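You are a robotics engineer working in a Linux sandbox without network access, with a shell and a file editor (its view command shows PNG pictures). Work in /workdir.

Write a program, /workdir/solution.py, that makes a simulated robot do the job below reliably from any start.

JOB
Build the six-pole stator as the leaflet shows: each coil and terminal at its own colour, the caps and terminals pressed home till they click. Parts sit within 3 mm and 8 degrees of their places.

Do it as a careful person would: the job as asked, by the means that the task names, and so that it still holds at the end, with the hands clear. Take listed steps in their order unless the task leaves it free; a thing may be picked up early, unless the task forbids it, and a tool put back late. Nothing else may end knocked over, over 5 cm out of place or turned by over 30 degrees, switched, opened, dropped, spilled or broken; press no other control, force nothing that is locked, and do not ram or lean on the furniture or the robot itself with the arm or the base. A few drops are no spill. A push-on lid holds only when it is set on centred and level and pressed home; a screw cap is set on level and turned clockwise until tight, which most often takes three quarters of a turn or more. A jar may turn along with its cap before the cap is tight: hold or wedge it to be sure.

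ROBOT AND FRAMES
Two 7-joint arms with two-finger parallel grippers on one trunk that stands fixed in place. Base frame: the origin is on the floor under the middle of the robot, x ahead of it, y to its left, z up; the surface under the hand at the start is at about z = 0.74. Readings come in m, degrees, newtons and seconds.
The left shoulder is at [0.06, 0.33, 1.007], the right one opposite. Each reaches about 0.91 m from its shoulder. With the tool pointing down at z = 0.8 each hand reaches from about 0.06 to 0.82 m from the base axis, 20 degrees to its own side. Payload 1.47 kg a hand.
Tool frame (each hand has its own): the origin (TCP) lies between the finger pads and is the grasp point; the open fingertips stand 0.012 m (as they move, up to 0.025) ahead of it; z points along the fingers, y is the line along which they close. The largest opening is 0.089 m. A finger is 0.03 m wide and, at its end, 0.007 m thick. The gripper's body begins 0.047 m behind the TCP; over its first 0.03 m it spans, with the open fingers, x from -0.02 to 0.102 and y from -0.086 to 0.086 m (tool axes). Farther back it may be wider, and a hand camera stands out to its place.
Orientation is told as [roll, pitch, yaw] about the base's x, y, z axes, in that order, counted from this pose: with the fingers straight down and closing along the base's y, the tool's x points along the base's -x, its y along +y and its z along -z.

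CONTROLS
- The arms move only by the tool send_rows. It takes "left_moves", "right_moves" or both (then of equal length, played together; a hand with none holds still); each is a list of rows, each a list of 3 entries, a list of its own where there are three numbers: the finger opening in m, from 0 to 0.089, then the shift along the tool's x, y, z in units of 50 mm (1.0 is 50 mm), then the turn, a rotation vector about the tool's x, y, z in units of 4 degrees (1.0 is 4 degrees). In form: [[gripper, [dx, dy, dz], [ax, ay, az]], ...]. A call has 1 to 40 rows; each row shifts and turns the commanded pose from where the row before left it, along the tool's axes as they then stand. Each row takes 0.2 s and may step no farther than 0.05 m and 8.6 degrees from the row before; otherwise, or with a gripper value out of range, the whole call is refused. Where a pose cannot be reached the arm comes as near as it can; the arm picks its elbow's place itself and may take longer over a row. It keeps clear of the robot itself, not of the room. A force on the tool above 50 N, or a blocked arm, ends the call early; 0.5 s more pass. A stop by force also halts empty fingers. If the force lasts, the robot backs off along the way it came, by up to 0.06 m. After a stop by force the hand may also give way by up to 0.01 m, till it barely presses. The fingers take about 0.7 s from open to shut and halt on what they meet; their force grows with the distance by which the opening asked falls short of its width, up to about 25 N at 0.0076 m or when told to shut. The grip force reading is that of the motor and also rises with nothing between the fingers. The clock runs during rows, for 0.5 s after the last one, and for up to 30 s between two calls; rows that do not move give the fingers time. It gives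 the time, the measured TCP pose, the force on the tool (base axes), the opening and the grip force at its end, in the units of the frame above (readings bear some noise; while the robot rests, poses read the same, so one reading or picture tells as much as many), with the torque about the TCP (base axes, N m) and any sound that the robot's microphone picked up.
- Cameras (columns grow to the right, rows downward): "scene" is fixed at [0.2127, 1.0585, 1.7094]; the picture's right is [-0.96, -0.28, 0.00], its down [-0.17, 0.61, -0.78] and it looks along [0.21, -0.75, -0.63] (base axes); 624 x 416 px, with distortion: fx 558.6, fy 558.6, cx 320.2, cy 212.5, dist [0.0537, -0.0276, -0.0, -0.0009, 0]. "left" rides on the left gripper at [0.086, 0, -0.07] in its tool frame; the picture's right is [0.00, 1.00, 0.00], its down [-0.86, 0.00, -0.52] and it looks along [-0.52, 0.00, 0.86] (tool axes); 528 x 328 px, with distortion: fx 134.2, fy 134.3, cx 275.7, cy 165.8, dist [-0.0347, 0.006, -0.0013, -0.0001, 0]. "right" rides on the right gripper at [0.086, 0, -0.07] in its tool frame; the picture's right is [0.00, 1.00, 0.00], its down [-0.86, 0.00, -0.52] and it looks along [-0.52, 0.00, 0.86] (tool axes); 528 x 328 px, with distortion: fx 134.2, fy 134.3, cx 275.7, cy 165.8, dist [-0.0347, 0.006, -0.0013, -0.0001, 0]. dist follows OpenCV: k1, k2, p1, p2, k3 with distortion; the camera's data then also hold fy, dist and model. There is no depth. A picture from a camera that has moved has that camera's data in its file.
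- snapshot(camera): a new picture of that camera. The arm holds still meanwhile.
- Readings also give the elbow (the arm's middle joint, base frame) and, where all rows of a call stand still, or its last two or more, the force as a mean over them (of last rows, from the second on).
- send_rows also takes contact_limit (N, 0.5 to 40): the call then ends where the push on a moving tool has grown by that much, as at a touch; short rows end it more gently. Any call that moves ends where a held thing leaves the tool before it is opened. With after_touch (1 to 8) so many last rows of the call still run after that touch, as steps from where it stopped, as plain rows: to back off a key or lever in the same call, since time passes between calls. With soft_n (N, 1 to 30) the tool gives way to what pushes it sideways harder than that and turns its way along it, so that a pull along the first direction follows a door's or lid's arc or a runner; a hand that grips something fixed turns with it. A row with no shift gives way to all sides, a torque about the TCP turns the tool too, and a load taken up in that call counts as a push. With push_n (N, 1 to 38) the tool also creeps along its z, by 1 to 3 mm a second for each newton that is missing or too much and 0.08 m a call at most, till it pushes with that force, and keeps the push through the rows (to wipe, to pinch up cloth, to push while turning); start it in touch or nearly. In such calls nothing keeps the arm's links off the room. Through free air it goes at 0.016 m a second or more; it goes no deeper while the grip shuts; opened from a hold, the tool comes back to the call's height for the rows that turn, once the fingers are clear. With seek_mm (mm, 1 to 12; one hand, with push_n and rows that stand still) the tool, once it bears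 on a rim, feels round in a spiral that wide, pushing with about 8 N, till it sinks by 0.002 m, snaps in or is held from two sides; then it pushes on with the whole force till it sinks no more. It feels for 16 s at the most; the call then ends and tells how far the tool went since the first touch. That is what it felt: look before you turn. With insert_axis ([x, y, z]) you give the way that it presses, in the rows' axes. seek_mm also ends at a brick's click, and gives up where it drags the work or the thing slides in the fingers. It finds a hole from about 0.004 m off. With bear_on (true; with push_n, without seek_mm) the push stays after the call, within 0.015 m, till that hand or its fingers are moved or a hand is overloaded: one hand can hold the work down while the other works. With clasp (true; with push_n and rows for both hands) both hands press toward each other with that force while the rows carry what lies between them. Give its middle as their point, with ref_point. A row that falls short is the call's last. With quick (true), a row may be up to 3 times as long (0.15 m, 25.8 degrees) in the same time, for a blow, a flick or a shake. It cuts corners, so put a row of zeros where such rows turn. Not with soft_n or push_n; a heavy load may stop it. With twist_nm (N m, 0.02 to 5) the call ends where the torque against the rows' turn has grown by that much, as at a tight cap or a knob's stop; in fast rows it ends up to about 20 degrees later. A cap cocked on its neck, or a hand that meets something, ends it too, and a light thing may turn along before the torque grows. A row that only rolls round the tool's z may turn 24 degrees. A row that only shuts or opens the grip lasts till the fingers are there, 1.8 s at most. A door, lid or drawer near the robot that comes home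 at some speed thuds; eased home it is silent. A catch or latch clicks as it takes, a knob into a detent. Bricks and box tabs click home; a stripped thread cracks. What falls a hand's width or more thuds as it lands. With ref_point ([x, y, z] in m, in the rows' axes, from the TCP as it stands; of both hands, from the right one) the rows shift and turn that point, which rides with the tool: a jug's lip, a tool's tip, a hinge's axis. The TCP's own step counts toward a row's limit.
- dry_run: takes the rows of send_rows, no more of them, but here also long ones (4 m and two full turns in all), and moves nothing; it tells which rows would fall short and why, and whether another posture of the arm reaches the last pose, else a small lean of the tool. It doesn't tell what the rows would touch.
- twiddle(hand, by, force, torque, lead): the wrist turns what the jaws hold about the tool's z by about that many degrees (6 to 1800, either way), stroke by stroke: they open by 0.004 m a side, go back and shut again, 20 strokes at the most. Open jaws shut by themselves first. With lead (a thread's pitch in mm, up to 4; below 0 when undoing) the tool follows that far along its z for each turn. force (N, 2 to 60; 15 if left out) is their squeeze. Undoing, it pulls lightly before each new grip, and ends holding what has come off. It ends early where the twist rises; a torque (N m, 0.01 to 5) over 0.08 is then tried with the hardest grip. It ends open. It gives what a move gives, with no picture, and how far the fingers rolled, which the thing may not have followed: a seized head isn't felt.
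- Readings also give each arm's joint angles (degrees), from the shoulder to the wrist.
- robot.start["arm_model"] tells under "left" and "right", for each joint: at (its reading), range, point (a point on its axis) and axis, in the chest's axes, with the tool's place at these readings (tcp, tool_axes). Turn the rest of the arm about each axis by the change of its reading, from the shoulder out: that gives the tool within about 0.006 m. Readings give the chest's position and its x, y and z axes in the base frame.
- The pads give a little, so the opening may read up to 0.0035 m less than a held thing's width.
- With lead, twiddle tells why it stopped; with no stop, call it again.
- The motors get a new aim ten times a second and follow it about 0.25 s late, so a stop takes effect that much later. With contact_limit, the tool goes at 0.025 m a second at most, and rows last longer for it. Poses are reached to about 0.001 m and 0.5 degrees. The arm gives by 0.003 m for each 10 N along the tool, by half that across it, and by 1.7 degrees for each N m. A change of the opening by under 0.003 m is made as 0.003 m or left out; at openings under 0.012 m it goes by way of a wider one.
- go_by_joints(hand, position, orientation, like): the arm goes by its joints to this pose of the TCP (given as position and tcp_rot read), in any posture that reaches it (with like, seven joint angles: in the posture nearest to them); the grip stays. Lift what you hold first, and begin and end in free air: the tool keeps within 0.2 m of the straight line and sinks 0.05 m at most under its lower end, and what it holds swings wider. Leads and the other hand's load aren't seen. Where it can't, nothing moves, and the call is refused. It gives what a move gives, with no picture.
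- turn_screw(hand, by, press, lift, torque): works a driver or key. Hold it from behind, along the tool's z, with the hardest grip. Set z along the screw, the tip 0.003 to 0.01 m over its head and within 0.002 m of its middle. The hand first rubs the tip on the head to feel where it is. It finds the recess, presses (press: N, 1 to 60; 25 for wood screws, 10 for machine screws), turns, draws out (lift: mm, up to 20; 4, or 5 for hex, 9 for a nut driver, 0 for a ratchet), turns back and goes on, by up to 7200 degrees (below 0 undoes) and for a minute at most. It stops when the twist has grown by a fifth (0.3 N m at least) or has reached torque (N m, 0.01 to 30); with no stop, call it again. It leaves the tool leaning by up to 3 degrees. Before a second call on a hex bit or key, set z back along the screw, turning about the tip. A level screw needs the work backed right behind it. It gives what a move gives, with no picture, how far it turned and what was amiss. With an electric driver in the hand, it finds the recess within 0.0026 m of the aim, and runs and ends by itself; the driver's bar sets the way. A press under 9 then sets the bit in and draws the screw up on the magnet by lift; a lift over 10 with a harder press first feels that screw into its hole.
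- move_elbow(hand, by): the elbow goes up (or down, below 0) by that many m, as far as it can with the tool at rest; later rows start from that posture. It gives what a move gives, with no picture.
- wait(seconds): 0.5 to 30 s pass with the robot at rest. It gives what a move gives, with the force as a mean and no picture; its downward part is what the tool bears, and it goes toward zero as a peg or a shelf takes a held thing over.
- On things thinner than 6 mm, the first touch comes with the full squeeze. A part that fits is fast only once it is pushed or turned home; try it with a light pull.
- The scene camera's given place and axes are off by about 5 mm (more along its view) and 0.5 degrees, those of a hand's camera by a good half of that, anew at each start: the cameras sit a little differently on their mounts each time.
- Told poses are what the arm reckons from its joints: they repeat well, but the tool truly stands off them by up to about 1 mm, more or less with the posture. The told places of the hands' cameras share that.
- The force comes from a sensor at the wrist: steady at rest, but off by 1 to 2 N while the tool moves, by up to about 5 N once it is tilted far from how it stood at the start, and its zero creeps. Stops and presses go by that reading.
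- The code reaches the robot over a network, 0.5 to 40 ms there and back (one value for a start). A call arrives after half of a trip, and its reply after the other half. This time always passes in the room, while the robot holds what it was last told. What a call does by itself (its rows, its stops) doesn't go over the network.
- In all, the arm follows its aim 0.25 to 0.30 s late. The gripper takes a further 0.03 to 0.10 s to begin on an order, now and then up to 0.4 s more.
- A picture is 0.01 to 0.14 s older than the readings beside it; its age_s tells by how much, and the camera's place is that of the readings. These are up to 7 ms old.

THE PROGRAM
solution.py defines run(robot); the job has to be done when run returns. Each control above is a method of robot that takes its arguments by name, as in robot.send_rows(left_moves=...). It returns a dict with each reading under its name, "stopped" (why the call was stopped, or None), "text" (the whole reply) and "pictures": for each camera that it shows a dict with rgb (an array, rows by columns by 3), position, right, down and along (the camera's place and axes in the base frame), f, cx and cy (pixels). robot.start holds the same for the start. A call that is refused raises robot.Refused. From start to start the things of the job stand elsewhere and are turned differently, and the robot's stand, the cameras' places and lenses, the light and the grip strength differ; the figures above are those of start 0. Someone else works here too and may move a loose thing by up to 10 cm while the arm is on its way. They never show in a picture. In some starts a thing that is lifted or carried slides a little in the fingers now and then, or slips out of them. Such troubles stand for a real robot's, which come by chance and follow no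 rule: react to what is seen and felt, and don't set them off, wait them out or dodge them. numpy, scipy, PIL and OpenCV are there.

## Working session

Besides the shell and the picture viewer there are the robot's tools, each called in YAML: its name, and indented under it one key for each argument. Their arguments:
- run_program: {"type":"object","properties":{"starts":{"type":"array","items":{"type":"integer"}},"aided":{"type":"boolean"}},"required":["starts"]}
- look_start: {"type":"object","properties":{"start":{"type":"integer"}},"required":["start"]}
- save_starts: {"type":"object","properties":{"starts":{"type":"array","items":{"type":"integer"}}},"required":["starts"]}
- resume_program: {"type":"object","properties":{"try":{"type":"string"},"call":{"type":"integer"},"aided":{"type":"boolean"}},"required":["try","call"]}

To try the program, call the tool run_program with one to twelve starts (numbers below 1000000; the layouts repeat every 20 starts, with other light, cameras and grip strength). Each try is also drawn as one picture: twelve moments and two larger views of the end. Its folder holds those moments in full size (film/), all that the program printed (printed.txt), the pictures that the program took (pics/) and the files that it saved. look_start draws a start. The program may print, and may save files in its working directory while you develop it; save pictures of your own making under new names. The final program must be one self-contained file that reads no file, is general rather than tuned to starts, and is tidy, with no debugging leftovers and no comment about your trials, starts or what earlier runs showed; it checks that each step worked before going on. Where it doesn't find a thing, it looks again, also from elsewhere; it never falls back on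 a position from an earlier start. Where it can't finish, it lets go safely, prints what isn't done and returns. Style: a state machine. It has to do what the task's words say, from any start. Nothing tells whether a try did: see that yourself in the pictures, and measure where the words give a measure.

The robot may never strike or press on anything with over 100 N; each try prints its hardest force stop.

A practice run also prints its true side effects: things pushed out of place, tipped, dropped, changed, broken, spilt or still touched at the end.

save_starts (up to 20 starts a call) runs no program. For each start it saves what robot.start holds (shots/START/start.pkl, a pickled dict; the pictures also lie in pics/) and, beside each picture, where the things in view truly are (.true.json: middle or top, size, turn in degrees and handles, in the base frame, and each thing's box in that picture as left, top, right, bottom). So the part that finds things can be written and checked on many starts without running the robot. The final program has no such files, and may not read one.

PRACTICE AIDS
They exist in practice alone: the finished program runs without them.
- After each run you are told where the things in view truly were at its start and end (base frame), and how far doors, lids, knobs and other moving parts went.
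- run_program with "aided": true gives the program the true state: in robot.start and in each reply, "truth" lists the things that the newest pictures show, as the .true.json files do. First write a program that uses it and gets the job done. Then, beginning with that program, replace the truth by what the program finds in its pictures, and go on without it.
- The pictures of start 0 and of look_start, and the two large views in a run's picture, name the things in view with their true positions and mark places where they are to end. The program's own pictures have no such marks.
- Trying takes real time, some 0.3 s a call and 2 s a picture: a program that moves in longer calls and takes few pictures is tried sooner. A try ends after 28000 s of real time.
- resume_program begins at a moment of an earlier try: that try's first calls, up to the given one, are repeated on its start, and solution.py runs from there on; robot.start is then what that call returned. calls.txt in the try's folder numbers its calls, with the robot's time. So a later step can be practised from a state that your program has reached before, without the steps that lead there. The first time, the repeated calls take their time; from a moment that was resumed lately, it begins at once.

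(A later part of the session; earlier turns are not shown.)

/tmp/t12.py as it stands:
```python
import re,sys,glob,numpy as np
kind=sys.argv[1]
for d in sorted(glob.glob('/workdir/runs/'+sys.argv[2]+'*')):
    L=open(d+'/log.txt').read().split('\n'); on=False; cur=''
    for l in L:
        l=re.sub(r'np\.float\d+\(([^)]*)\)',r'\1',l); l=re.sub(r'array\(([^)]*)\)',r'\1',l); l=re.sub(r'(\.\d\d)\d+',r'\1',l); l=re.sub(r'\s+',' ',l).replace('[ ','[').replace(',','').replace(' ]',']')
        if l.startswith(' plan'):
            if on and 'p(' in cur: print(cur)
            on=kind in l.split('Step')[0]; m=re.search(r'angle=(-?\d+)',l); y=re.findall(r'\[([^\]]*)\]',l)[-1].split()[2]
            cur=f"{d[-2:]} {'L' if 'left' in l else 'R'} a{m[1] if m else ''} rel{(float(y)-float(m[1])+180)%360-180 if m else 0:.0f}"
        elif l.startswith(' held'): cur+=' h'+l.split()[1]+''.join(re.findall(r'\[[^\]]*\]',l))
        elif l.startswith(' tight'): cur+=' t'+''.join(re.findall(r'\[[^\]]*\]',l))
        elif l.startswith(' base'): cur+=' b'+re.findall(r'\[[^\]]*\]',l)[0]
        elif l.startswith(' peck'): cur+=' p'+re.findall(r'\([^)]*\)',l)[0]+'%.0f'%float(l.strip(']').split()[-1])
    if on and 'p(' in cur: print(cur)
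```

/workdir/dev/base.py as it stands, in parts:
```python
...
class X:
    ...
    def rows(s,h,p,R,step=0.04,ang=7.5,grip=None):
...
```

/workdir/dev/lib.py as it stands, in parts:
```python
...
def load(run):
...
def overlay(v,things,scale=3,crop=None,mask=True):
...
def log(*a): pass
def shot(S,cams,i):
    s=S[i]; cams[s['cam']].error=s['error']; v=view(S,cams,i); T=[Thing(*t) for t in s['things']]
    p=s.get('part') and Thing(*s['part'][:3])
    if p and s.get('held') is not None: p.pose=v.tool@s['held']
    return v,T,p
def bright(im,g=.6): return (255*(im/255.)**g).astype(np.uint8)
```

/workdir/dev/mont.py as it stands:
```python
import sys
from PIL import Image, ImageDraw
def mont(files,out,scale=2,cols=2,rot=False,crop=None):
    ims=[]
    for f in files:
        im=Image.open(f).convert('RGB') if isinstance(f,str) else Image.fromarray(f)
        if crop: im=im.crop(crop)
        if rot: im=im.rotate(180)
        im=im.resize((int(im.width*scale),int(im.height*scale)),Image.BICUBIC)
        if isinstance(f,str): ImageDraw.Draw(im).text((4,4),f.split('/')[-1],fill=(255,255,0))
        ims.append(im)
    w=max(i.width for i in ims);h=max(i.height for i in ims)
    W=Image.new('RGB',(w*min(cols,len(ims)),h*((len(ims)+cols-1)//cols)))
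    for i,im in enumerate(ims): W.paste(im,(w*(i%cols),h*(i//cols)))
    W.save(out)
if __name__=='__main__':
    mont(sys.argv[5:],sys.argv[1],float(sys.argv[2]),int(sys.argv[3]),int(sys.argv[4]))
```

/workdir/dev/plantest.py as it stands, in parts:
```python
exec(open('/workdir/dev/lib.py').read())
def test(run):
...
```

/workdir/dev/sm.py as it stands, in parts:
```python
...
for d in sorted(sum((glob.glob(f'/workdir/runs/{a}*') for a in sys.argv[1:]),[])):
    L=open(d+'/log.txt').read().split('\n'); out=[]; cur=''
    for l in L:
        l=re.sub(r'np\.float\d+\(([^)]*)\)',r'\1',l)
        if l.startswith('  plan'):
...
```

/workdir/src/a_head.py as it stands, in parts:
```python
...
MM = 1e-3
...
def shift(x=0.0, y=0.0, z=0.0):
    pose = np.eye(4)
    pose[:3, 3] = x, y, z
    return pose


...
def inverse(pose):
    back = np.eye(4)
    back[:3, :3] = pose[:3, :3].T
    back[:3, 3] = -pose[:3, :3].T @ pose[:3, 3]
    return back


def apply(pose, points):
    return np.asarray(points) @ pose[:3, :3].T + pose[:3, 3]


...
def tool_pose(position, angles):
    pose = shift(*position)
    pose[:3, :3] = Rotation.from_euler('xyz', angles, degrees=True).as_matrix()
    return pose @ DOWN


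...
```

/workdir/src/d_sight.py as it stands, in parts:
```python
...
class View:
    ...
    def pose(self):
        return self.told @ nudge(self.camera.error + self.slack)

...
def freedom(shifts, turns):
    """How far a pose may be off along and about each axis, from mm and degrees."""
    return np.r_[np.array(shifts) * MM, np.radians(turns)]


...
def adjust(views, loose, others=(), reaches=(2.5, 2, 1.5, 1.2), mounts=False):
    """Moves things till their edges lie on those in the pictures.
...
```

View /workdir/runs/015_start45/film.png

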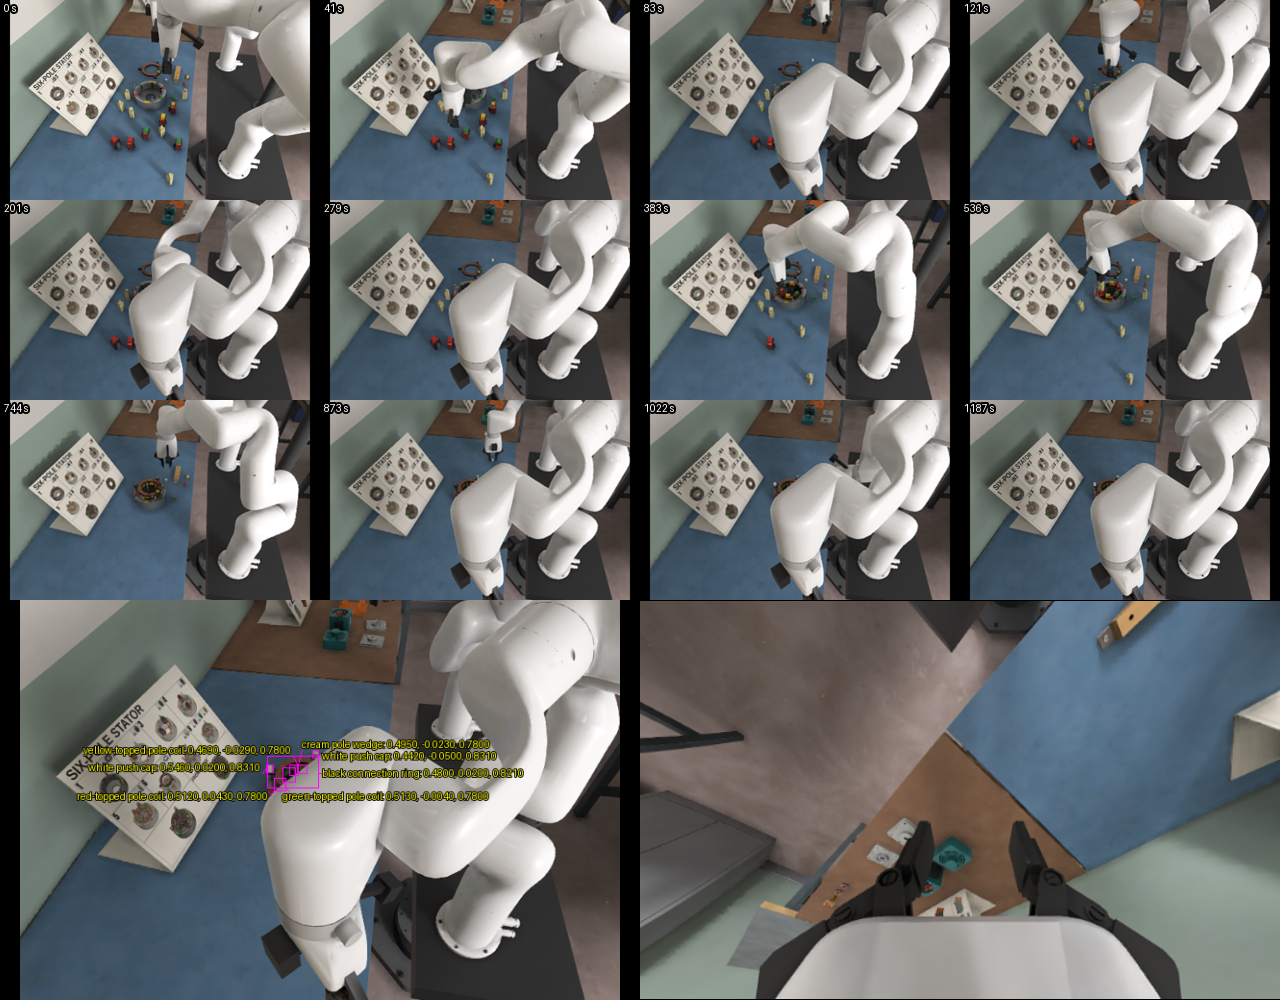

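```bash
cd /workdir; python3 /tmp/t12.py wedge 015 | cut -c1-210; echo; python3 /tmp/t12.py coil 015 | grep -v 'p(0 0)-\?[01]$' | cut -c1-200
```

```text
43 L a0 rel-180 h0.43[-1.4 -0.3 -0.4][0.  -0.1 0.1] t[0.56 0.78][-1.4 -0.2 -0.6][-0.1 -0.4 0.] b[1.4 -0.3 0.1] p(0 0)45 p(1 0)46 p(-1 0)43 p(0 1)45 p(0 -1)45 p(1.2 1.2)45 p(-1.2 -1.2)43 p(1.2 -1.2)45 p(-1.2 1.2
43 L a0 rel-180 h0.46[-1.9 -0.7 -0.3][0.  -0.4 0.] t[0.60 0.76][-1.7 -0.6 -0.4][0.1 -0.5 0.1] b[1.4 -0.3 0.1] p(0 0)45 p(1 0)45 p(-1 0)22 p(0 1)45 p(0 -1)45 p(1.2 1.2)45 p(-1.2 -1.2)54 p(1.2 -1.2)45 p(-1.2 1.2)
43 L a60 rel-180 h0.31[-2.2 0.1 0.3][-0.  -0.1 0.1] t[0.68 0.72][-2.1 0.1 0.2][-0.  -0.4 0.1] b[1.4 -0.4 0.2] p(0 0)43 p(1 0)44 p(-1 0)9
43 L a120 rel-180 h0.63[-0.6 0.2 -0.6][-0.1 -0.4 -0.3] t[0.72 0.68][-0.5 0.  -0.8][0.2 -0.2 -0.3] b[1.2 -0.5 0.1] p(0 0)9
43 L a180 rel-180 h0.41[-1.9 -0.1 0.1][0.  0.1 -0.1] t[0.57 0.75][-1.8 -0.1 -0.1][0.  -0.1 -0.1] b[1.4 -0.5 0.1] p(0 0)9
43 L a240 rel-180 h0.67[-0.7 0.2 0.8][-0.1 -0.3 -0.3] t[0.59 0.71][-0.6 0.2 0.7][-0.2 -0.3 -0.3] b[1.3 -0.2 -0.] p(0 0)43 p(1 0)43 p(-1 0)9
43 R a300 rel0 h0.68[-0.5 0.2 0.4][-0.2 -0.1 -0.6] t[0.75 0.79][-0.4 0.2 0.4][-0.1 -0.2 -0.3] b[0. -0. 0.1] p(0 0)9
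44 L a0 rel180 h0.83[-0.3 -0.1 -0.7][0.2 -0.6 -0.1] t[0.54 0.72][-0.2 0.  -1.][0.2 -0.3 -0.1] b[-1.1 1.6 0.3] p(0 0)9
44 L a60 rel180 h0.65[-0.9 0.4 -1.2][-0.1 -0.  0.7] t[0.77 0.73][-0.8 0.4 -1.3][-0.2 0.3 0.8] b[-0.9 1.1 0.4] p(0 0)9
44 L a120 rel180 h0.85[0.1 -0.  -0.2][0.3 -0.4 0.2] t[0.76 0.75][0.2 0.  -0.4][0.5 -0.2 0.2] b[-0.8 1.2 0.2] p(0 0)10
44 L a180 rel180 h0.58[0.8 0.9 -0.3][-0.2 -0.2 0.4] t[0.58 0.74][1.  0.9 -0.4][-0.1 -0.  0.3] b[-0.8 1.3 -0.] p(0 0)10
44 L a240 rel180 h0.54[0.1 1.  -0.7][-0.1 -0.1 0.2] t[0.59 0.79][0.2 1.  -0.7][-0.2 0.3 0.2] b[-0.7 1.5 0.2] p(0 0)10
44 L a300 rel-0 h0.72[0.3 0.7 -0.5][-0.1 -0.1 0.1] t[0.72 0.76][0.4 0.6 -0.5][-0.  -0.  0.2] b[-0.7 1.3 -0.2] p(0 0)9
45 L a0 rel-180 h0.38[1.9 0.8 -0.5][0.3 -0.2 0.6] t[0.47 0.65][2.1 0.7 -0.7][0.6 0.3 0.6] b[0.1 0.7 0.4] p(0 0)10
45 L a60 rel-180 h0.88[-0.5 0.1 -0.5][0.1 -0.4 -0.3] t[0.82 0.69][-0.4 0.2 -0.7][-0.  0.  -0.2] b[-0.1 0.4 0.3] p(0 0)54 p(1 0)8
45 L a120 rel-180 h0.51[1.2 0.  0.5][0.  -0.2 -0.1] t[0.71 0.62][1.2 0.1 0.1][-0.1 0.7 0.1] b[-0. 0.4 0.1] p(0 0)9
45 L a180 rel-180 h0.49[0.6 -0.2 0.2][0.4 -0.1 -0.1] t[0.69 0.65][0.9 -0.2 0.2][0.3 0.5 0.1] b[-0.1 0.4 0.1] p(0 0)10
45 L a240 rel-180 h0.52[0.8 -0.3 0.2][0.1 -0.2 -0.2] t[0.60 0.57][0.9 -0.1 0.2][-0.  0.2 -0.1] b[0.1 0.7 0.] p(0 0)9
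45 L a300 rel-180 h0.52[0.6 -0.2 -0.3][0.2 -0.3 -0.] t[0.47 0.52][0.8 -0.2 -0.2][0.3 0.2 -0.1] b[0. 0.5 0.] p(0 0)53 p(1 0)53 p(-1 0)9
46 L a0 rel180 h0.54[-2.  0.2 -0.1][0.2 -0.3 -0.3] t[0.55 0.80][-1.9 0.3 -0.2][0.1 -0.3 -0.2] b[1.6 -0.3 0.4] p(0 0)44 p(1 0)45 p(-1 0)9
46 L a60 rel180 h0.73[-1.4 0.1 0.3][0.2 -0.2 -0.4] t[0.56 0.77][1.8 0.4 0.6][-0.3 -1.8 -0.2] b[1.6 -0.5 -0.1] p(0 0)10
46 L a120 rel180 h0.70[0.8 0.7 -0.6][-0.1 -0.4 -0.1] t[0.62 0.78][0.9 0.7 -0.7][-0.  -0.3 0.] b[1.8 -0.7 -0.] p(0 0)30 p(1 0)45 p(-1 0)10
46 L a180 rel180 h0.58[-1.  0.4 0.2][0.  -0.3 0.] t[0.59 0.85][-0.8 0.4 0.1][-0.  -0.2 -0.1] b[1.8 -0.6 0.3] p(0 0)10
46 L a240 rel180 h0.68[-1.5 0.2 -0.1][0.  -0.7 0.3] t[0.73 0.81][-1.6 0.4 -0.3][0.  -0.6 0.3] b[1.9 -0.5 0.2] p(0 0)9
46 L a300 rel180 h0.59[-1.7 0.1 0.2][0.3 -0.6 0.] t[0.56 0.77][-1.6 0.1 0.2][0.4 -0.6 0.] b[1.8 -0.3 0.3] p(0 0)43 p(1 0)42 p(-1 0)10
48 R a0 rel-180 h0.41[-0.5 0.1 0.3][0.  0.1 -0.2] t[0.67 0.80][-0.5 0.1 0.2][0.  -0.3 -0.1] b[0.1 -0.4 0.2] p(0 0)42 p(1 0)45 p(-1 0)8
48 R a60 rel-180 h0.56[0.3 0.  0.3][0.1 -0.2 0.5] t[0.74 0.76][0.4 0.1 0.2][0.2 -0.2 0.5] b[-0.1 -0.7 0.3] p(0 0)10
48 R a120 rel-180 h0.88[-0.2 0.4 1.1][-0.5 -0.3 0.1] t[0.78 0.75][-0.1 0.4 0.9][-0.5 -0.2 0.3] b[0.4 -0.6 0.1] p(0 0)9
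48 R a180 rel0 h0.69[0.3 0.3 0.1][-0.3 -0.1 -0.2] t[0.52 0.80][0.3 0.3 0.1][-0.3 -0.2 -0.2] b[0.1 -0.7 0.2] p(0 0)9
48 L a240 rel-180 h0.88[-0.1 0.7 -0.5][-0.1 -0.9 0.9] t[0.87 0.74][1.2 0.6 0.9][0.1 -1.9 0.6] b[0.8 0.4 -0.2] p(0 0)9
48 L a300 rel-180 h0.81[-0.4 0.5 -0.7][0.2 -0.3 0.5] t[0.73 0.77][-0.3 0.5 -0.7][0.3 -0.3 0.5] b[0.7 0.2 -0.2] p(0 0)10
49 L a0 rel180 h0.61[-1.7 0.3 -1.][-0.2 -0.1 0.] t[0.66 0.76][-1.7 0.2 -1.][-0. 0. 0.] b[-0.2 -0.7 0.3] p(0 0)43 p(1 0)45 p(-1 0)9
49 L a60 rel180 h0.61[-1.5 0.2 -0.2][-0.2 -0.5 0.2] t[0.56 0.74][-1.4 0.1 -0.2][-0.  -0.2 0.1] b[-0. -0.8 0.3] p(0 0)45 p(1 0)45 p(-1 0)9
49 L a120 rel180 h0.54[-1.4 0.2 -0.1][-0.1 -0.3 -0.2] t[0.67 0.72][-1.4 0.  -0.2][0.3 -0.2 -0.3] b[0.2 -0.8 0.3] p(0 0)54 p(1 0)23 p(-1 0)9
49 L a180 rel180 h0.56[-0.2 -0.4 0.1][0.1 -0.1 -0.3] t[0.54 0.69][-0.1 -0.4 0.][0.2 0.2 -0.4] b[0.3 -0.6 0.2] p(0 0)9
49 L a240 rel180 h0.64[-0.3 -0.5 -0.4][0.  -0.5 -0.3] t[0.58 0.71][-0.1 -0.4 -0.4][-0.2 -0.5 -0.3] b[0.1 -0.7 0.] p(0 0)44 p(1 0)44 p(-1 0)22 p(0 1)43 p(0 -1)31 p(1.2 1.2)45 p(-1.2 -1.2)9
49 L a300 rel180 h0.55[-0.2 -0.9 0.1][0.2 -0.2 0.1] t[0.57 0.71][-0.1 -0.9 0.][0.3 -0.  0.] b[-0.1 -0.8 0.] p(0 0)45 p(1 0)45 p(-1 0)42 p(0 1)45 p(0 -1)10

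43 L a210 rel-180 h0.74[-2.3 0.  0.3][0.  0.1 -0.] t[0.57 0.73][0.3 0.1 -3.3][-0.  -1.1 -0.1] b[1.5 -0.1 -0.1] p(0 0)4 p(0 0.7)4 p(0 -0.7)4
46 R a90 rel180 h0.81[0.  0.7 0.4][-0.7 0.1 0.1] t[0.88 0.82][0.1 0.6 0.5][-0.9 -0.3 0.1] b[0.1 -0.4 -0.1] p(0 0)34 p(0 0.7)36 p(0 -0.7)-0
49 L a30 rel180 h0.76[-1.9 -0.9 0.1][0.5 -0.5 0.2] t[0.53 0.77][-1.9 -0.8 -0.1][0.5 -0.6 0.1] b[-0.2 -0.8 0.2] p(0 0)37 p(0 0.7)11 p(0 -0.7)37 p(0 1.4)37 p(0 -1.4)37
49 L a30 rel180 h0.81[-1.8 -0.3 -0.9][-0.1 -0.3 0.2] t[0.49 0.81][-1.9 -0.3 -1.][-0.1 -0.2 0.2] b[0.1 -1. 0.2] p(0 0)37 p(0 0.7)11 p(0 -0.7)38 p(0 1.4)3
```

```bash
cd /workdir; cat > /tmp/t14.py <<'EOF'
exec(open('/workdir/dev/lib.py').read())
import re
kind=sys.argv[1]; rows=[]
for d in sorted(glob.glob('/workdir/runs/'+sys.argv[2]+'*')):
    run=d.split('/')[-1]; S,cams=load(run); L=open(d+'/log.txt').read().split('\n'); pk={}; cur=None; used={}
    for l in L:
        l=re.sub(r'np\.float\d+\(([^)]*)\)',r'\1',l)
        m=re.match(r'   \[\d+\] shot (\d+)',l)
        if m: cur=int(m[1])
        if l.startswith('  tight'): used[cur]=[float(x) for x in re.findall(r'array\(\[([^\]]*)\]',l)[0].split(',')]
        if l.startswith('  peck'): pk.setdefault(cur,[]).append((eval(re.findall(r'\([^)]*\)',l)[0]),float(l.strip(']').split()[-1])))
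    for i in pk:
        s=S[i]
        if s['part'][0]!=kind: continue
        v,T,p=shot(S,cams,i); G=s['part'][3]; base=[t for t in T if t.kind=='housing'][0]; b0=base.pose
        pads=v.tool@shift(z=0.02); est={}
        off=lambda: (apply(inverse(v.tool)@p.pose@G,(0,0,0.02))-(0,0,0.02))*1e3
        adjust([v],[(base,base.pose,freedom([1.5,1.5,.3],[.01,.01,.3]))],T+[p])
        z0=(s['held']@G)[2,3]
        res=[]
        for x in (0,-1.5,1.5):
            p.pose=v.tool@shift(x*MM,(s['held']@G)[1,3],z0)@inverse(G)
            sh=adjust([v],[(p,pads,freedom([1.5,.5,.2],[.5,.3,.7]))],T)[0]; res.append((round(float(sh),2),round(float(off()[0]),1)))
        sg=np.sign((G[:3,0])[0])
        rows.append((run[-2:],s['cam'][0],i,used[i][0],sg,res,pk[i]))
        print(run[-2:],s['cam'][0],i,'used',round(used[i][0],1),int(sg),res,' '.join(f'{o[0]:g},{o[1]:g}:{h:.0f}' for o,h in pk[i][:4]))
pickle.dump(rows,open('/tmp/rows.pkl','wb'))
EOF
python3 /tmp/t14.py wedge 015
```

```text
43 l 52 used -1.4 1 [(0.57, -1.7), (0.57, -1.7), (0.58, -1.6)] 0,0:45 1,0:46 -1,0:43 0,1:45
43 l 57 used -1.7 1 [(0.6, -1.8), (0.6, -1.9), (0.6, -1.8)] 0,0:45 1,0:45 -1,0:22 0,1:45
43 l 64 used -2.1 1 [(0.7, -2.2), (0.7, -2.3), (0.7, -2.1)] 0,0:43 1,0:44 -1,0:9
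43 l 69 used -0.5 1 [(0.72, -0.6), (0.72, -0.7), (0.72, -0.6)] 0,0:9
43 l 74 used -1.8 1 [(0.58, -1.8), (0.59, -1.9), (0.59, -1.8)] 0,0:9
43 l 79 used -0.6 1 [(0.59, -0.7), (0.6, -0.7), (0.59, -0.6)] 0,0:43 1,0:43 -1,0:9
43 r 84 used -0.4 -1 [(0.79, -0.4), (0.77, -0.5), (0.78, -0.4)] 0,0:9
44 l 52 used -0.2 1 [(0.54, -0.4), (0.54, -0.4), (0.54, -0.3)] 0,0:9
44 l 57 used -0.8 1 [(0.75, -0.5), (0.74, -0.6), (0.74, -0.4)] 0,0:9
44 l 62 used 0.2 1 [(0.75, 0.0), (0.75, -0.0), (0.76, 0.1)] 0,0:10
44 l 67 used 1.0 1 [(0.59, 1.0), (0.6, 0.9), (0.63, 1.1)] 0,0:10
44 l 72 used 0.2 1 [(0.6, 0.4), (0.6, 0.3), (0.62, 0.4)] 0,0:10
44 l 77 used 0.4 -1 [(0.72, 0.4), (0.72, 0.4), (0.72, 0.5)] 0,0:9
45 l 68 used 2.1 1 [(0.45, 2.2), (0.44, 2.2), (0.46, 2.3)] 0,0:10
45 l 73 used -0.4 1 [(0.82, -0.5), (0.84, -0.5), (0.81, -0.4)] 0,0:54 1,0:8
45 l 78 used 1.2 1 [(0.67, 1.5), (0.68, 1.4), (0.7, 1.5)] 0,0:9
45 l 83 used 0.9 1 [(0.7, 1.5), (0.7, 1.4), (0.69, 1.6)] 0,0:10
45 l 88 used 0.9 1 [(0.62, 1.1), (0.62, 1.0), (0.62, 1.3)] 0,0:9
45 l 93 used 0.8 1 [(0.47, 1.0), (0.49, 0.9), (0.48, 1.0)] 0,0:53 1,0:53 -1,0:9
46 l 52 used -1.9 1 [(0.56, -2.0), (0.56, -2.1), (0.56, -2.0)] 0,0:44 1,0:45 -1,0:9
46 l 57 used 1.8 1 [(0.55, -0.0), (0.54, -0.1), (0.54, 0.1)] 0,0:10
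46 l 62 used 0.9 1 [(0.63, 0.6), (0.6, 0.5), (0.65, 0.7)] 0,0:30 1,0:45 -1,0:10
46 l 67 used -0.8 1 [(0.59, -0.8), (0.58, -0.9), (0.59, -0.8)] 0,0:10
46 l 72 used -1.6 1 [(0.72, -1.9), (0.71, -1.9), (0.73, -1.8)] 0,0:9
46 l 77 used -1.6 1 [(0.53, -1.8), (0.52, -1.9), (0.55, -1.7)] 0,0:43 1,0:42 -1,0:10
48 r 52 used -0.5 1 [(0.67, -0.6), (0.67, -0.6), (0.67, -0.5)] 0,0:42 1,0:45 -1,0:8
48 r 57 used 0.4 1 [(0.74, 0.3), (0.75, 0.3), (0.75, 0.4)] 0,0:10
48 r 69 used -0.1 1 [(0.79, -0.3), (0.77, -0.3), (0.78, -0.2)] 0,0:9
48 r 78 used 0.3 -1 [(0.51, 0.1), (0.51, 0.1), (0.51, 0.2)] 0,0:9
48 l 83 used 1.2 1 [(0.87, 0.1), (0.86, -0.0), (0.87, 0.1)] 0,0:9
48 l 88 used -0.3 1 [(0.74, -0.4), (0.73, -0.4), (0.74, -0.3)] 0,0:10
49 l 57 used -1.7 1 [(0.69, -1.6), (0.68, -1.7), (0.69, -1.6)] 0,0:43 1,0:45 -1,0:9
49 l 62 used -1.4 1 [(0.55, -1.4), (0.56, -1.5), (0.56, -1.4)] 0,0:45 1,0:45 -1,0:9
49 l 67 used -1.4 1 [(0.68, -1.5), (0.7, -1.5), (0.68, -1.4)] 0,0:54 1,0:23 -1,0:9
49 l 72 used -0.1 1 [(0.54, 0.2), (0.53, 0.1), (0.55, 0.2)] 0,0:9
49 l 77 used -0.1 1 [(0.59, -0.2), (0.59, -0.3), (0.58, -0.2)] 0,0:44 1,0:44 -1,0:22 0,1:43
49 l 82 used -0.1 1 [(0.59, -0.2), (0.58, -0.2), (0.59, -0.1)] 0,0:45 1,0:45 -1,0:42 0,1:45
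```

```bash
cd /workdir; for f in runs/01[2-5]*/log.txt; do n=$(grep -c 'left the tool' $f); [ $n -gt 0 ] && echo $f $n; done; grep -n -B7 -A2 'STATE dropped' runs/015_start48/log.txt | cut -c1-200 | sed 's/np.float64//g'; grep -h 'heard' runs/01[2-5]*/log.txt | sed 's/.*heard/heard/' | cut -c1-60 | sort | uniq -c
```

```text
runs/015_start48/log.txt 2
419-   [260] send r t460 n2 [467.2 132.2 847.7] [0.3, 0.0, -106.2] F [0.1, -0.3, 0.1] w 22.0 
420-   [261] send r t462 n7 [468.  132.4 821.4] [-0.1, -0.2, -106.2] F [0.0, -0.4, -0.3] w 22.0 
421-   [262] send r t463 n3 [467.8 132.2 822.3] [-0.1, -0.2, -106.2] F [0.1, -0.2, -0.1] w 8.0 
422-   [263] shot 61
423-  held 0.9213483146067416 ((0.7116507354192042), (613.3673201329882)) (array([0.1, 0.2, 0.2]), array([-0. , -0.2,  0.6]))
424-STATE carry ('wedge', 120)
425-   [264] send r t464 n4 [467.8 132.  842.3] [-0.1, -0.2, -106.2] F [0.1, -0.5, -0.3] w 0.0 stopped in row 4 (right hand): the held thing left the tool;
426:STATE dropped ('wedge', 120)
427-   [265] send r t466 n4 [468.3 132.  872.4] [-0.1, -0.2, -106.2] F [0.0, -0.2, -0.2] w 0.0 
428-STATE search ('wedge', 120)
--
1300-   [822] send r t1581 n3 [ 273.7 -288.9  779.6] [0.2, 59.9, -47.6] F [0.8, -0.5, 0.3] w 27.6 
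1301-   [823] send r t1583 n7 [ 259.3 -273.6  767.9] [0.1, 59.6, -47.6] F [1.1, -0.5, 3.0] w 27.6 
1302-   [824] send r t1584 n3 [ 258.9 -272.8  767.1] [0.0, 59.6, -48.2] F [0.1, -0.3, 1.9] w 14.4 
1303-   [825] shot 204
1304-  held 0.582089552238806 ((0.646332764526454), (332.97002276054667)) (array([ 0.9, -0.2,  1.1]), array([-0.4, -0.1,  0.2]))
1305-STATE carry ('red terminal', 210)
1306-   [826] send r t1586 n4 [ 258.9 -272.9  787.4] [0.1, 59.6, -48.1] F [0.6, 0.0, 0.2] w 0.0 stopped in row 4 (right hand): the held thing left the tool;
1307:STATE dropped ('red terminal', 210)
1308-   [827] send r t1587 n4 [ 258.9 -272.7  817.5] [0.1, 59.6, -48.1] F [0.8, -0.4, 0.0] w 0.0 
1309-STATE search ('red terminal', 210)
      1 heard: pop stops so far: 1, the hardest at 50 N
      1 heard: pop, pop stops so far: 1, the hardest at 50 N
     31 heard: snap
      1 heard: snap stops so far: 1, the hardest at 50 N
      1 heard: thud, thud stops so far: 1, the hardest at 50 N
```

```bash
cd /workdir; grep -n -A30 -m1 "plan red terminal" runs/015_start48/log.txt | cut -c1-220 | sed 's/np.float64//g'; tail -25 runs/015_start49/log.txt | cut -c1-250; tail -5 runs/015_start43/log.txt | cut -c1-350
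```

```text
918:  plan red terminal       232.0  -245.4   7.0 yaw  134.1 tilt  90.0 right Step(kind='terminal', colour='red', angle=210) cost 7.5 pick [ -0.   60.  -45.9] goal [ 373.9 -105.8  816.9] [  0.1 -29.9  14.9]
919-STATE approach ('red terminal', 210)
920-   [556] send r t998 n37 [ 282.6 -296.6  891.4] [-0.5, 59.8, -46.5] F [0.5, 0.1, 0.3] w 21.2 
921-   [557] send r t1000 n5 [ 281.8 -296.7  843.7] [-0.7, 59.8, -46.6] F [0.5, -0.1, 0.3] w 21.2 
922-   [558] send r t1001 n2 [ 283.1 -297.4  842.2] [-0.2, 60.3, -46.1] F [0.4, -0.1, 0.2] w 21.2 
923-   [559] shot 130
924-   [560] send r t1002 n5 [ 282.8 -297.6  787.7] [-0.2, 60.3, -46.1] F [0.6, 0.1, 0.5] w 21.2 
925-   [561] shot 131
926-  seen red terminal       233.0  -245.1   7.0 yaw  132.6 tilt  90.0 0.74235807860262 ((0.7081562455120729), (426.2386843292496)) [(1.44, 0.74), (1.08, 0.57)] [1.  1.5]
927-STATE grasp ('red terminal', 210)
928-   [562] send r t1004 n3 [ 272.9 -289.   779.6] [-0.2, 60.3, -47.4] F [0.5, -0.2, 0.2] w 21.2 
929-   [563] send r t1006 n7 [ 262.3 -276.5  770.1] [-0.2, 60.3, -47.4] F [0.8, 0.3, 2.9] w 21.2 stopped in row 7 (right hand): the force on the tool changed
930-   [564] send r t1007 n5 [ 285.5 -302.6  790.3] [-0.2, 60.3, -47.4] F [0.3, 0.1, 0.4] w 21.2 
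931-STATE search ('red terminal', 210)
932-   [565] send r t1011 n15 [ 246.  -259.4  920.2] [0.1, 0.1, 0.1] F [0.4, -0.2, -0.2] w 88.8 
933-   [566] send r t1012 n2 [ 246.3 -258.3  920. ] [0.1, 0.2, 0.0] F [0.5, 0.1, -0.2] w 88.8 
934-   [567] shot 132
935-   [568] send r t1020 n37 [ 245.9 -258.3  920. ] [0.0, 0.1, 100.3] F [0.5, -0.1, -0.1] w 88.8 
936-   [569] send r t1021 n2 [ 245.5 -258.6  940.4] [0.0, 0.1, 100.3] F [0.6, -0.2, -0.3] w 88.8 
937-   [570] go_b r t1023 n0 [ 245.8 -258.9  939.8] [0.2, 0.0, 100.0] F [0.5, 0.0, -0.2] w 88.8 
938-   [571] send r t1024 n3 [ 245.8 -259.   920. ] [0.1, 0.0, 100.0] F [0.6, -0.2, -0.3] w 88.8 
939-   [572] shot 133
940-   [573] send r t1030 n25 [ 245.5 -258.7  920.3] [-0.2, 0.0, -160.2] F [0.5, -0.1, -0.2] w 88.8 
941-   [574] shot 134
942-   [575] send r t1035 n24 [ 245.6 -258.3  920.1] [-0.2, 0.0, -69.9] F [0.4, -0.1, -0.4] w 88.8 
943-   [576] send r t1036 n2 [ 244.9 -258.7  940. ] [0.1, 0.0, -70.0] F [0.4, 0.0, -0.6] w 88.8 
944-   [577] go_b r t1038 n0 [ 245.8 -259.1  940. ] [0.1, 0.0, -69.9] F [0.5, -0.1, -0.1] w 88.8 
945-   [578] send r t1039 n3 [ 246.  -258.9  919.9] [0.1, 0.1, -69.9] F [0.7, 0.0, -0.2] w 88.8 
946-   [579] shot 135
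947-   [580] send r t1043 n13 [ 519.7 -230.4  969.1] [-0.1, 0.1, 0.1] F [0.4, -0.1, -0.2] w 88.8 
948-   [581] send r t1044 n2 [ 519.5 -229.3  970.6] [-0.1, 0.0, 0.1] F [0.3, -0.1, -0.2] w 88.8 
   [776] send r t1325 n1 [332.6 170.1 994.9] [0.3, 39.3, 134.4] F [-0.7, -0.8, 1.0] w 14.1 
Traceback (most recent call last):
  File "solution.py", line 1599, in run
    STATE[0]=state.__name__; log('STATE',STATE[0],getattr(b,'move',None) and (str(b.move.part),b.move.step and b.move.step.angle)); t=_time.process_time(); state=state()
                                                                                                                                                                  ~~~~~^^
  File "solution.py", line 1410, in carry
    self.travel(hover, apply(self.held, move.part.shape.corners))
    ~~~~~~~~~~~^^^^^^^^^^^^^^^^^^^^^^^^^^^^^^^^^^^^^^^^^^^^^^^^^^
  File "solution.py", line 1223, in travel
    arm.jump(higher)
    ~~~~~~~~^^^^^^^^
  File "solution.py", line 242, in jump
    self.note(self.robot.go_by_joints(hand=self.side, position=goal[:3, 3].tolist(),
              ~~~~~~~~~~~~~~~~~~~~~~~^^^^^^^^^^^^^^^^^^^^^^^^^^^^^^^^^^^^^^^^^^^^^^^
  File "solution.py", line 1586, in g
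    r=f(**k); s.n+=1
Refused: it found no way there; nothing moved

           ~~~~~~~~~~~~^^
Refused: it found no way there; nothing moved
```

```bash
cd /workdir; cat > /tmp/t15.py <<'EOF'
exec(open('/workdir/dev/lib.py').read())
import re
for d in sorted(sum((glob.glob('/workdir/runs/'+a+'*') for a in sys.argv[1:]),[])):
    run=d.split('/')[-1]; S=pickle.load(open(d+'/shots.pkl','rb')); out=[]; first=None
    st={}; cur=None
    for l in open(d+'/log.txt'):
        m=re.match(r'   \[\d+\] shot (\d+)',l)
        if m: cur=int(m[1])
        if l.startswith('  stayed'): st[cur]=float(l.split()[1])
    for i,s in enumerate(S):
        if s['tag'] not in('grasp','align') or not s.get('part'): continue
        h=s['cam']; tool=tool_pose(s['last'][h+'_position'],s['last'][h+'_tcp_rot']); k=s['part'][0]
        c=[(np.linalg.norm(apply(inverse(tool),t['centre'])-(0,0,.03)),apply(inverse(tool),t['centre'])*1e3,t) for t in s['truth'] or [] if k in t['name']]
        c=min(c,key=lambda e:e[0]) if c else None
        if c and c[0]>(0.08 if k=='ring' else 0.04): c=None
        if s['tag']=='grasp': first=c
        elif first and c:
            dd=c[1]-first[1]; ds=np.array(c[2]['size'])-first[2]['size']
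            out.append(f"{k[:2]}{i}:{st.get(i,9):.1f}"+(f"[{dd[0]:.1f},{dd[1]:.1f},{dd[2]:.1f}]" if np.abs(dd).max()>1.6 else ''))
        else: out.append(f"{k[:2]}{i}:{st.get(i,9):.1f}?")
    print(run,' '.join(out))
print(c and c[2])
EOF
python3 /tmp/t15.py 013 014 015
```

```text
Traceback (most recent call last):
  File "/tmp/t15.py", line 6, in <module>
    for l in open(d+'/log.txt'):
             ~~~~^^^^^^^^^^^^^^
FileNotFoundError: [Errno 2] No such file or directory: '/workdir/runs/013_start20/log.txt'
```

```bash
cd /workdir; python3 /tmp/t15.py 014 015
```

```text
014_start20 
014_start42 
015_start43 co22:0.9 co27:0.7 co32:0.9 co37:1.0 co42:0.6 co47:0.5 we52:0.8 we53:1.0 we57:0.9 we64:0.6 we69:1.0 we74:1.0 we79:0.9 we84:1.0 ri89:1.0 ca94:0.9 ca100:0.7 ca106:0.9 te112:0.9? te118:1.0? te122:0.6?
015_start44 co22:0.8 co27:0.8 co32:0.8 co37:0.8 co42:0.7 co47:0.7 we52:0.9 we57:1.0 we62:1.0 we67:1.0 we72:1.0 we77:0.9 ri82:1.0 ca87:1.0 ca93:0.6 ca99:0.7
015_start45 co22:1.0 co27:0.8 co32:0.9 co37:0.9 co42:0.4 co43:0.7 co49:0.6 co56:0.5 co57:0.9 co63:0.8 we68:0.8 we73:0.9 we78:0.7 we83:0.8 we88:0.9 we93:1.0 ri98:1.0 ca103:0.6 ca115:0.6 ca121:0.8 te127:0.7? te133:0.7? te139:0.8? te145:0.6?
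015_start46 co22:0.9 co27:0.8 co32:0.6[-1.7,2.4,-0.7] co37:0.8 co42:0.8[1.9,0.8,0.2] co47:0.8 we52:1.0 we57:0.3[1.1,-0.9,3.4] we62:0.7 we67:0.9 we72:1.0[-1.7,1.0,0.7] we77:1.0 ri100:1.0 ca105:0.9 ca111:1.0[-1.7,-0.5,0.3] ca117:0.7
015_start48 co22:0.9 co27:0.9 co32:0.9 co37:1.0 co42:0.7 co47:0.8 we52:0.6 we57:0.8 we69:1.0 we78:0.9 we83:0.4[0.1,-0.0,2.7] we88:1.0 ri110:1.0 ca115:0.9 ca121:0.8 ca127:0.7
015_start49 co22:1.0 co27:0.8 co32:1.0 co37:0.8 co42:0.8 co43:0.4 co47:0.9 co52:0.8 we57:1.0 we62:0.8 we67:0.8 we72:1.0 we77:1.0 we82:1.0 ri87:1.0 ri88:0.8 ri100:0.9 ca105:0.8 ca111:0.7 ca117:0.9 te123:0.8? te129:0.8? te135:0.5?
None
```

```bash
cd /workdir; cat > /tmp/t16.py <<'EOF'
exec(open('/workdir/dev/lib.py').read())
import re
k=sys.argv[1]
for d in sorted(sum((glob.glob('/workdir/runs/'+a+'*') for a in sys.argv[2:]),[])):
    run=d.split('/')[-1]; S=pickle.load(open(d+'/shots.pkl','rb')); out=[]; first=None
    for i,s in enumerate(S):
        if s['tag']!='align' or s['part'][0]!=k or S[i-1]['tag']!='grasp': continue
        r=[]
        for q in (S[i-1],s):
            h=q['cam']; tool=tool_pose(q['last'][h+'_position'],q['last'][h+'_tcp_rot'])
            c=[(np.linalg.norm(apply(inverse(tool),t['centre'])-(0,0,.03)),apply(inverse(tool),t['centre'])*1e3,t) for t in q['truth'] or [] if k in t['name']]
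            r.append(min(c,key=lambda e:e[0])[1])
        c0={'wedge':(-.0011,0,.034),'coil':(.0015,0,.034),'cap':(0,0,.0075)}[k]
        nom=apply(inverse(s['part'][3]),c0)*1e3; held=apply(s['held'],c0)*1e3
        q=S[i-1]; tool=tool_pose(q['last'][h+'_position'],q['last'][h+'_tcp_rot']); pre=apply(inverse(tool)@q['part'][2],c0)*1e3
        out.append(f"{h[0]}{i}: T{r[0][0]-nom[0]:.1f}/{r[1][0]-nom[0]:.1f} pre{pre[0]-nom[0]:.1f} m{held[0]-nom[0]:.1f}")
    print(run[-2:],' | '.join(out))
EOF
python3 /tmp/t16.py wedge 015;  python3 /tmp/t16.py coil 015; python3 /tmp/t16.py cap 015
```

```text
43 l52: T-0.0/-0.1 pre0.3 m-1.5 | l57: T-0.6/-0.7 pre0.3 m-2.1 | l64: T-0.2/-1.1 pre0.2 m-2.3 | l69: T1.4/1.0 pre0.5 m-0.8 | l74: T0.2/0.9 pre0.3 m-1.9 | l79: T0.8/1.6 pre-0.3 m-0.9 | r84: T-0.1/0.1 pre0.1 m-0.6
44 l52: T0.5/0.7 pre-0.3 m-0.6 | l57: T-0.0/0.1 pre-0.3 m-0.9 | l62: T-0.1/0.6 pre0.1 m-0.1 | l67: T1.8/1.4 pre0.3 m0.7 | l72: T1.3/1.6 pre0.6 m0.1 | l77: T0.2/0.0 pre0.8 m0.3
45 l68: T1.8/2.0 pre-0.1 m1.8 | l73: T-0.8/-0.4 pre-0.4 m-0.7 | l78: T1.5/0.9 pre-0.4 m1.1 | l83: T0.4/1.6 pre-0.5 m0.6 | l88: T0.8/0.5 pre-0.3 m0.7 | l93: T0.9/0.1 pre-0.5 m0.5
46 l52: T0.1/0.2 pre0.1 m-2.1 | l57: T0.1/1.2 pre-0.0 m-1.5 | l62: T1.1/2.6 pre0.9 m0.6 | l67: T0.6/0.6 pre-0.5 m-1.1 | l72: T0.3/-1.4 pre0.0 m-1.9 | l77: T0.4/-1.1 pre0.2 m-2.0
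48 r52: T0.4/0.3 pre0.3 m-0.5 | r57: T0.6/0.8 pre0.5 m0.2 | r69: T0.7/0.6 pre-0.1 m-0.4 | r78: T0.7/0.9 pre0.0 m0.3 | l83: T0.6/0.7 pre-0.1 m-0.6 | l88: T1.2/0.6 pre-0.1 m-0.6
49 l57: T1.3/0.8 pre0.5 m-1.7 | l62: T0.1/-0.0 pre0.1 m-1.7 | l67: T0.6/-0.3 pre0.0 m-1.6 | l72: T1.9/1.9 pre0.4 m-0.3 | l77: T1.1/2.2 pre-0.2 m-0.6 | l82: T1.6/1.9 pre0.7 m-0.3
43 r22: T-0.2/-0.3 pre0.1 m-0.7 | r27: T-1.1/-1.1 pre-0.2 m-0.8 | r32: T-0.3/-0.2 pre0.3 m-0.2 | r37: T-0.1/0.1 pre0.3 m-0.4 | r42: T-0.3/-0.5 pre-0.2 m-0.8 | l47: T-1.0/-0.2 pre-0.3 m-2.3
44 r22: T-1.2/-0.3 pre-0.3 m-1.2 | r27: T0.2/0.6 pre0.6 m0.2 | r32: T-1.2/0.2 pre-0.4 m-0.7 | r37: T0.8/1.3 pre0.3 m1.2 | l42: T1.2/0.4 pre0.2 m0.8 | l47: T2.2/2.3 pre0.5 m1.8
45 r22: T1.2/0.8 pre-0.1 m0.4 | r27: T-0.0/1.2 pre0.5 m0.4 | r32: T1.2/0.0 pre-0.1 m0.3 | l37: T1.2/1.3 pre-0.1 m2.1 | l42: T-1.2/-1.5 pre0.1 m-0.4 | l49: T0.7/0.6 pre-0.8 m0.8 | l56: T-2.4/-1.8 pre0.1 m2.3 | l63: T-0.1/-0.0 pre0.9 m0.8
46 r22: T1.0/0.8 pre-0.2 m0.1 | r27: T0.7/-0.1 pre-0.0 m1.3 | r32: T2.0/0.3 pre0.3 m1.1 | r37: T-0.4/0.5 pre0.3 m0.6 | r42: T-0.2/1.6 pre-0.5 m0.6 | l47: T-0.6/-0.4 pre-0.6 m-1.0
48 r22: T-0.7/-0.3 pre-0.5 m-0.9 | r27: T0.3/-0.4 pre0.3 m-0.2 | r32: T-0.6/-0.2 pre-0.7 m-0.5 | r37: T-0.1/0.3 pre-0.5 m0.0 | r42: T1.4/1.5 pre0.8 m0.9 | r47: T0.5/0.2 pre-0.1 m0.2
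49 r22: T-0.7/-0.3 pre0.1 m-1.1 | r27: T0.7/0.2 pre0.3 m-0.7 | r32: T-1.4/-0.3 pre0.1 m-1.1 | r37: T-1.6/-1.2 pre-0.7 m-1.7 | l42: T-1.2/-1.3 pre-0.2 m-2.1 | l47: T0.0/-0.1 pre-0.2 m-2.0 | l52: T0.7/1.1 pre-0.2 m-0.4
43 r94: T0.2/-0.3 pre-0.2 m-0.6 | r100: T0.5/0.4 pre0.2 m0.3 | r106: T0.2/0.1 pre-0.3 m-0.4
44 r87: T0.3/-0.1 pre0.1 m0.1 | r93: T0.5/1.2 pre0.1 m0.1 | r99: T0.8/0.6 pre0.2 m0.1
45 l103: T-1.2/-1.3 pre-0.8 m-0.2 | r115: T1.3/1.5 pre0.6 m0.2 | r121: T0.4/0.4 pre0.2 m-0.7
46 r105: T2.4/1.8 pre-0.3 m0.9 | r111: T2.6/0.9 pre0.4 m0.7 | r117: T1.9/1.8 pre0.3 m0.7
48 l115: T0.1/-0.2 pre-0.5 m-0.3 | r121: T-0.3/-1.2 pre-0.4 m-0.9 | r127: T0.3/0.2 pre-0.2 m-0.0
49 l105: T-0.1/0.3 pre-0.1 m-1.8 | l111: T0.7/1.3 pre-0.1 m-0.8 | r117: T-0.7/-0.7 pre-0.6 m-2.2
```

```bash
cd /workdir; cat > /tmp/t17.py <<'EOF'
exec(open('/workdir/dev/lib.py').read())
ims=[]
for run,i in (('015_start43',64),('015_start49',62),('015_start45',73),('015_start49',42)):
    S,cams=load(run)
    for j in (i-1,i):
        v,T,p=shot(S,cams,j); p.pose=v.tool@S[i]['held']
        ims.append(bright(overlay(v,[p],5,(p.centre,32),False),.8))
    print(run,S[i]['error'][:3]*1e3,np.degrees(S[i]['error'][3:]),cams[S[i]['cam']].focal,cams[S[i]['cam']].lens)
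mont(ims[0::2]+ims[1::2],'/tmp/a.png',1,4)
EOF
python3 /tmp/t17.py
```

```text
015_start43 [-1.07  1.63  2.82] [ 0.04 -0.1   0.15] [134.2 134.3] [-0.03  0.01 -0.   -0.    0.  ]
015_start49 [-0.96  0.88 -2.85] [-0.07 -0.02 -0.02] [134.2 134.3] [-0.03  0.01 -0.   -0.    0.  ]
015_start45 [ 2.61 -1.51 -2.37] [-0.56  0.01  0.13] [134.2 134.3] [-0.03  0.01 -0.   -0.    0.  ]
015_start49 [-0.96  0.88 -2.85] [-0.07 -0.02 -0.02] [134.2 134.3] [-0.03  0.01 -0.   -0.    0.  ]
```

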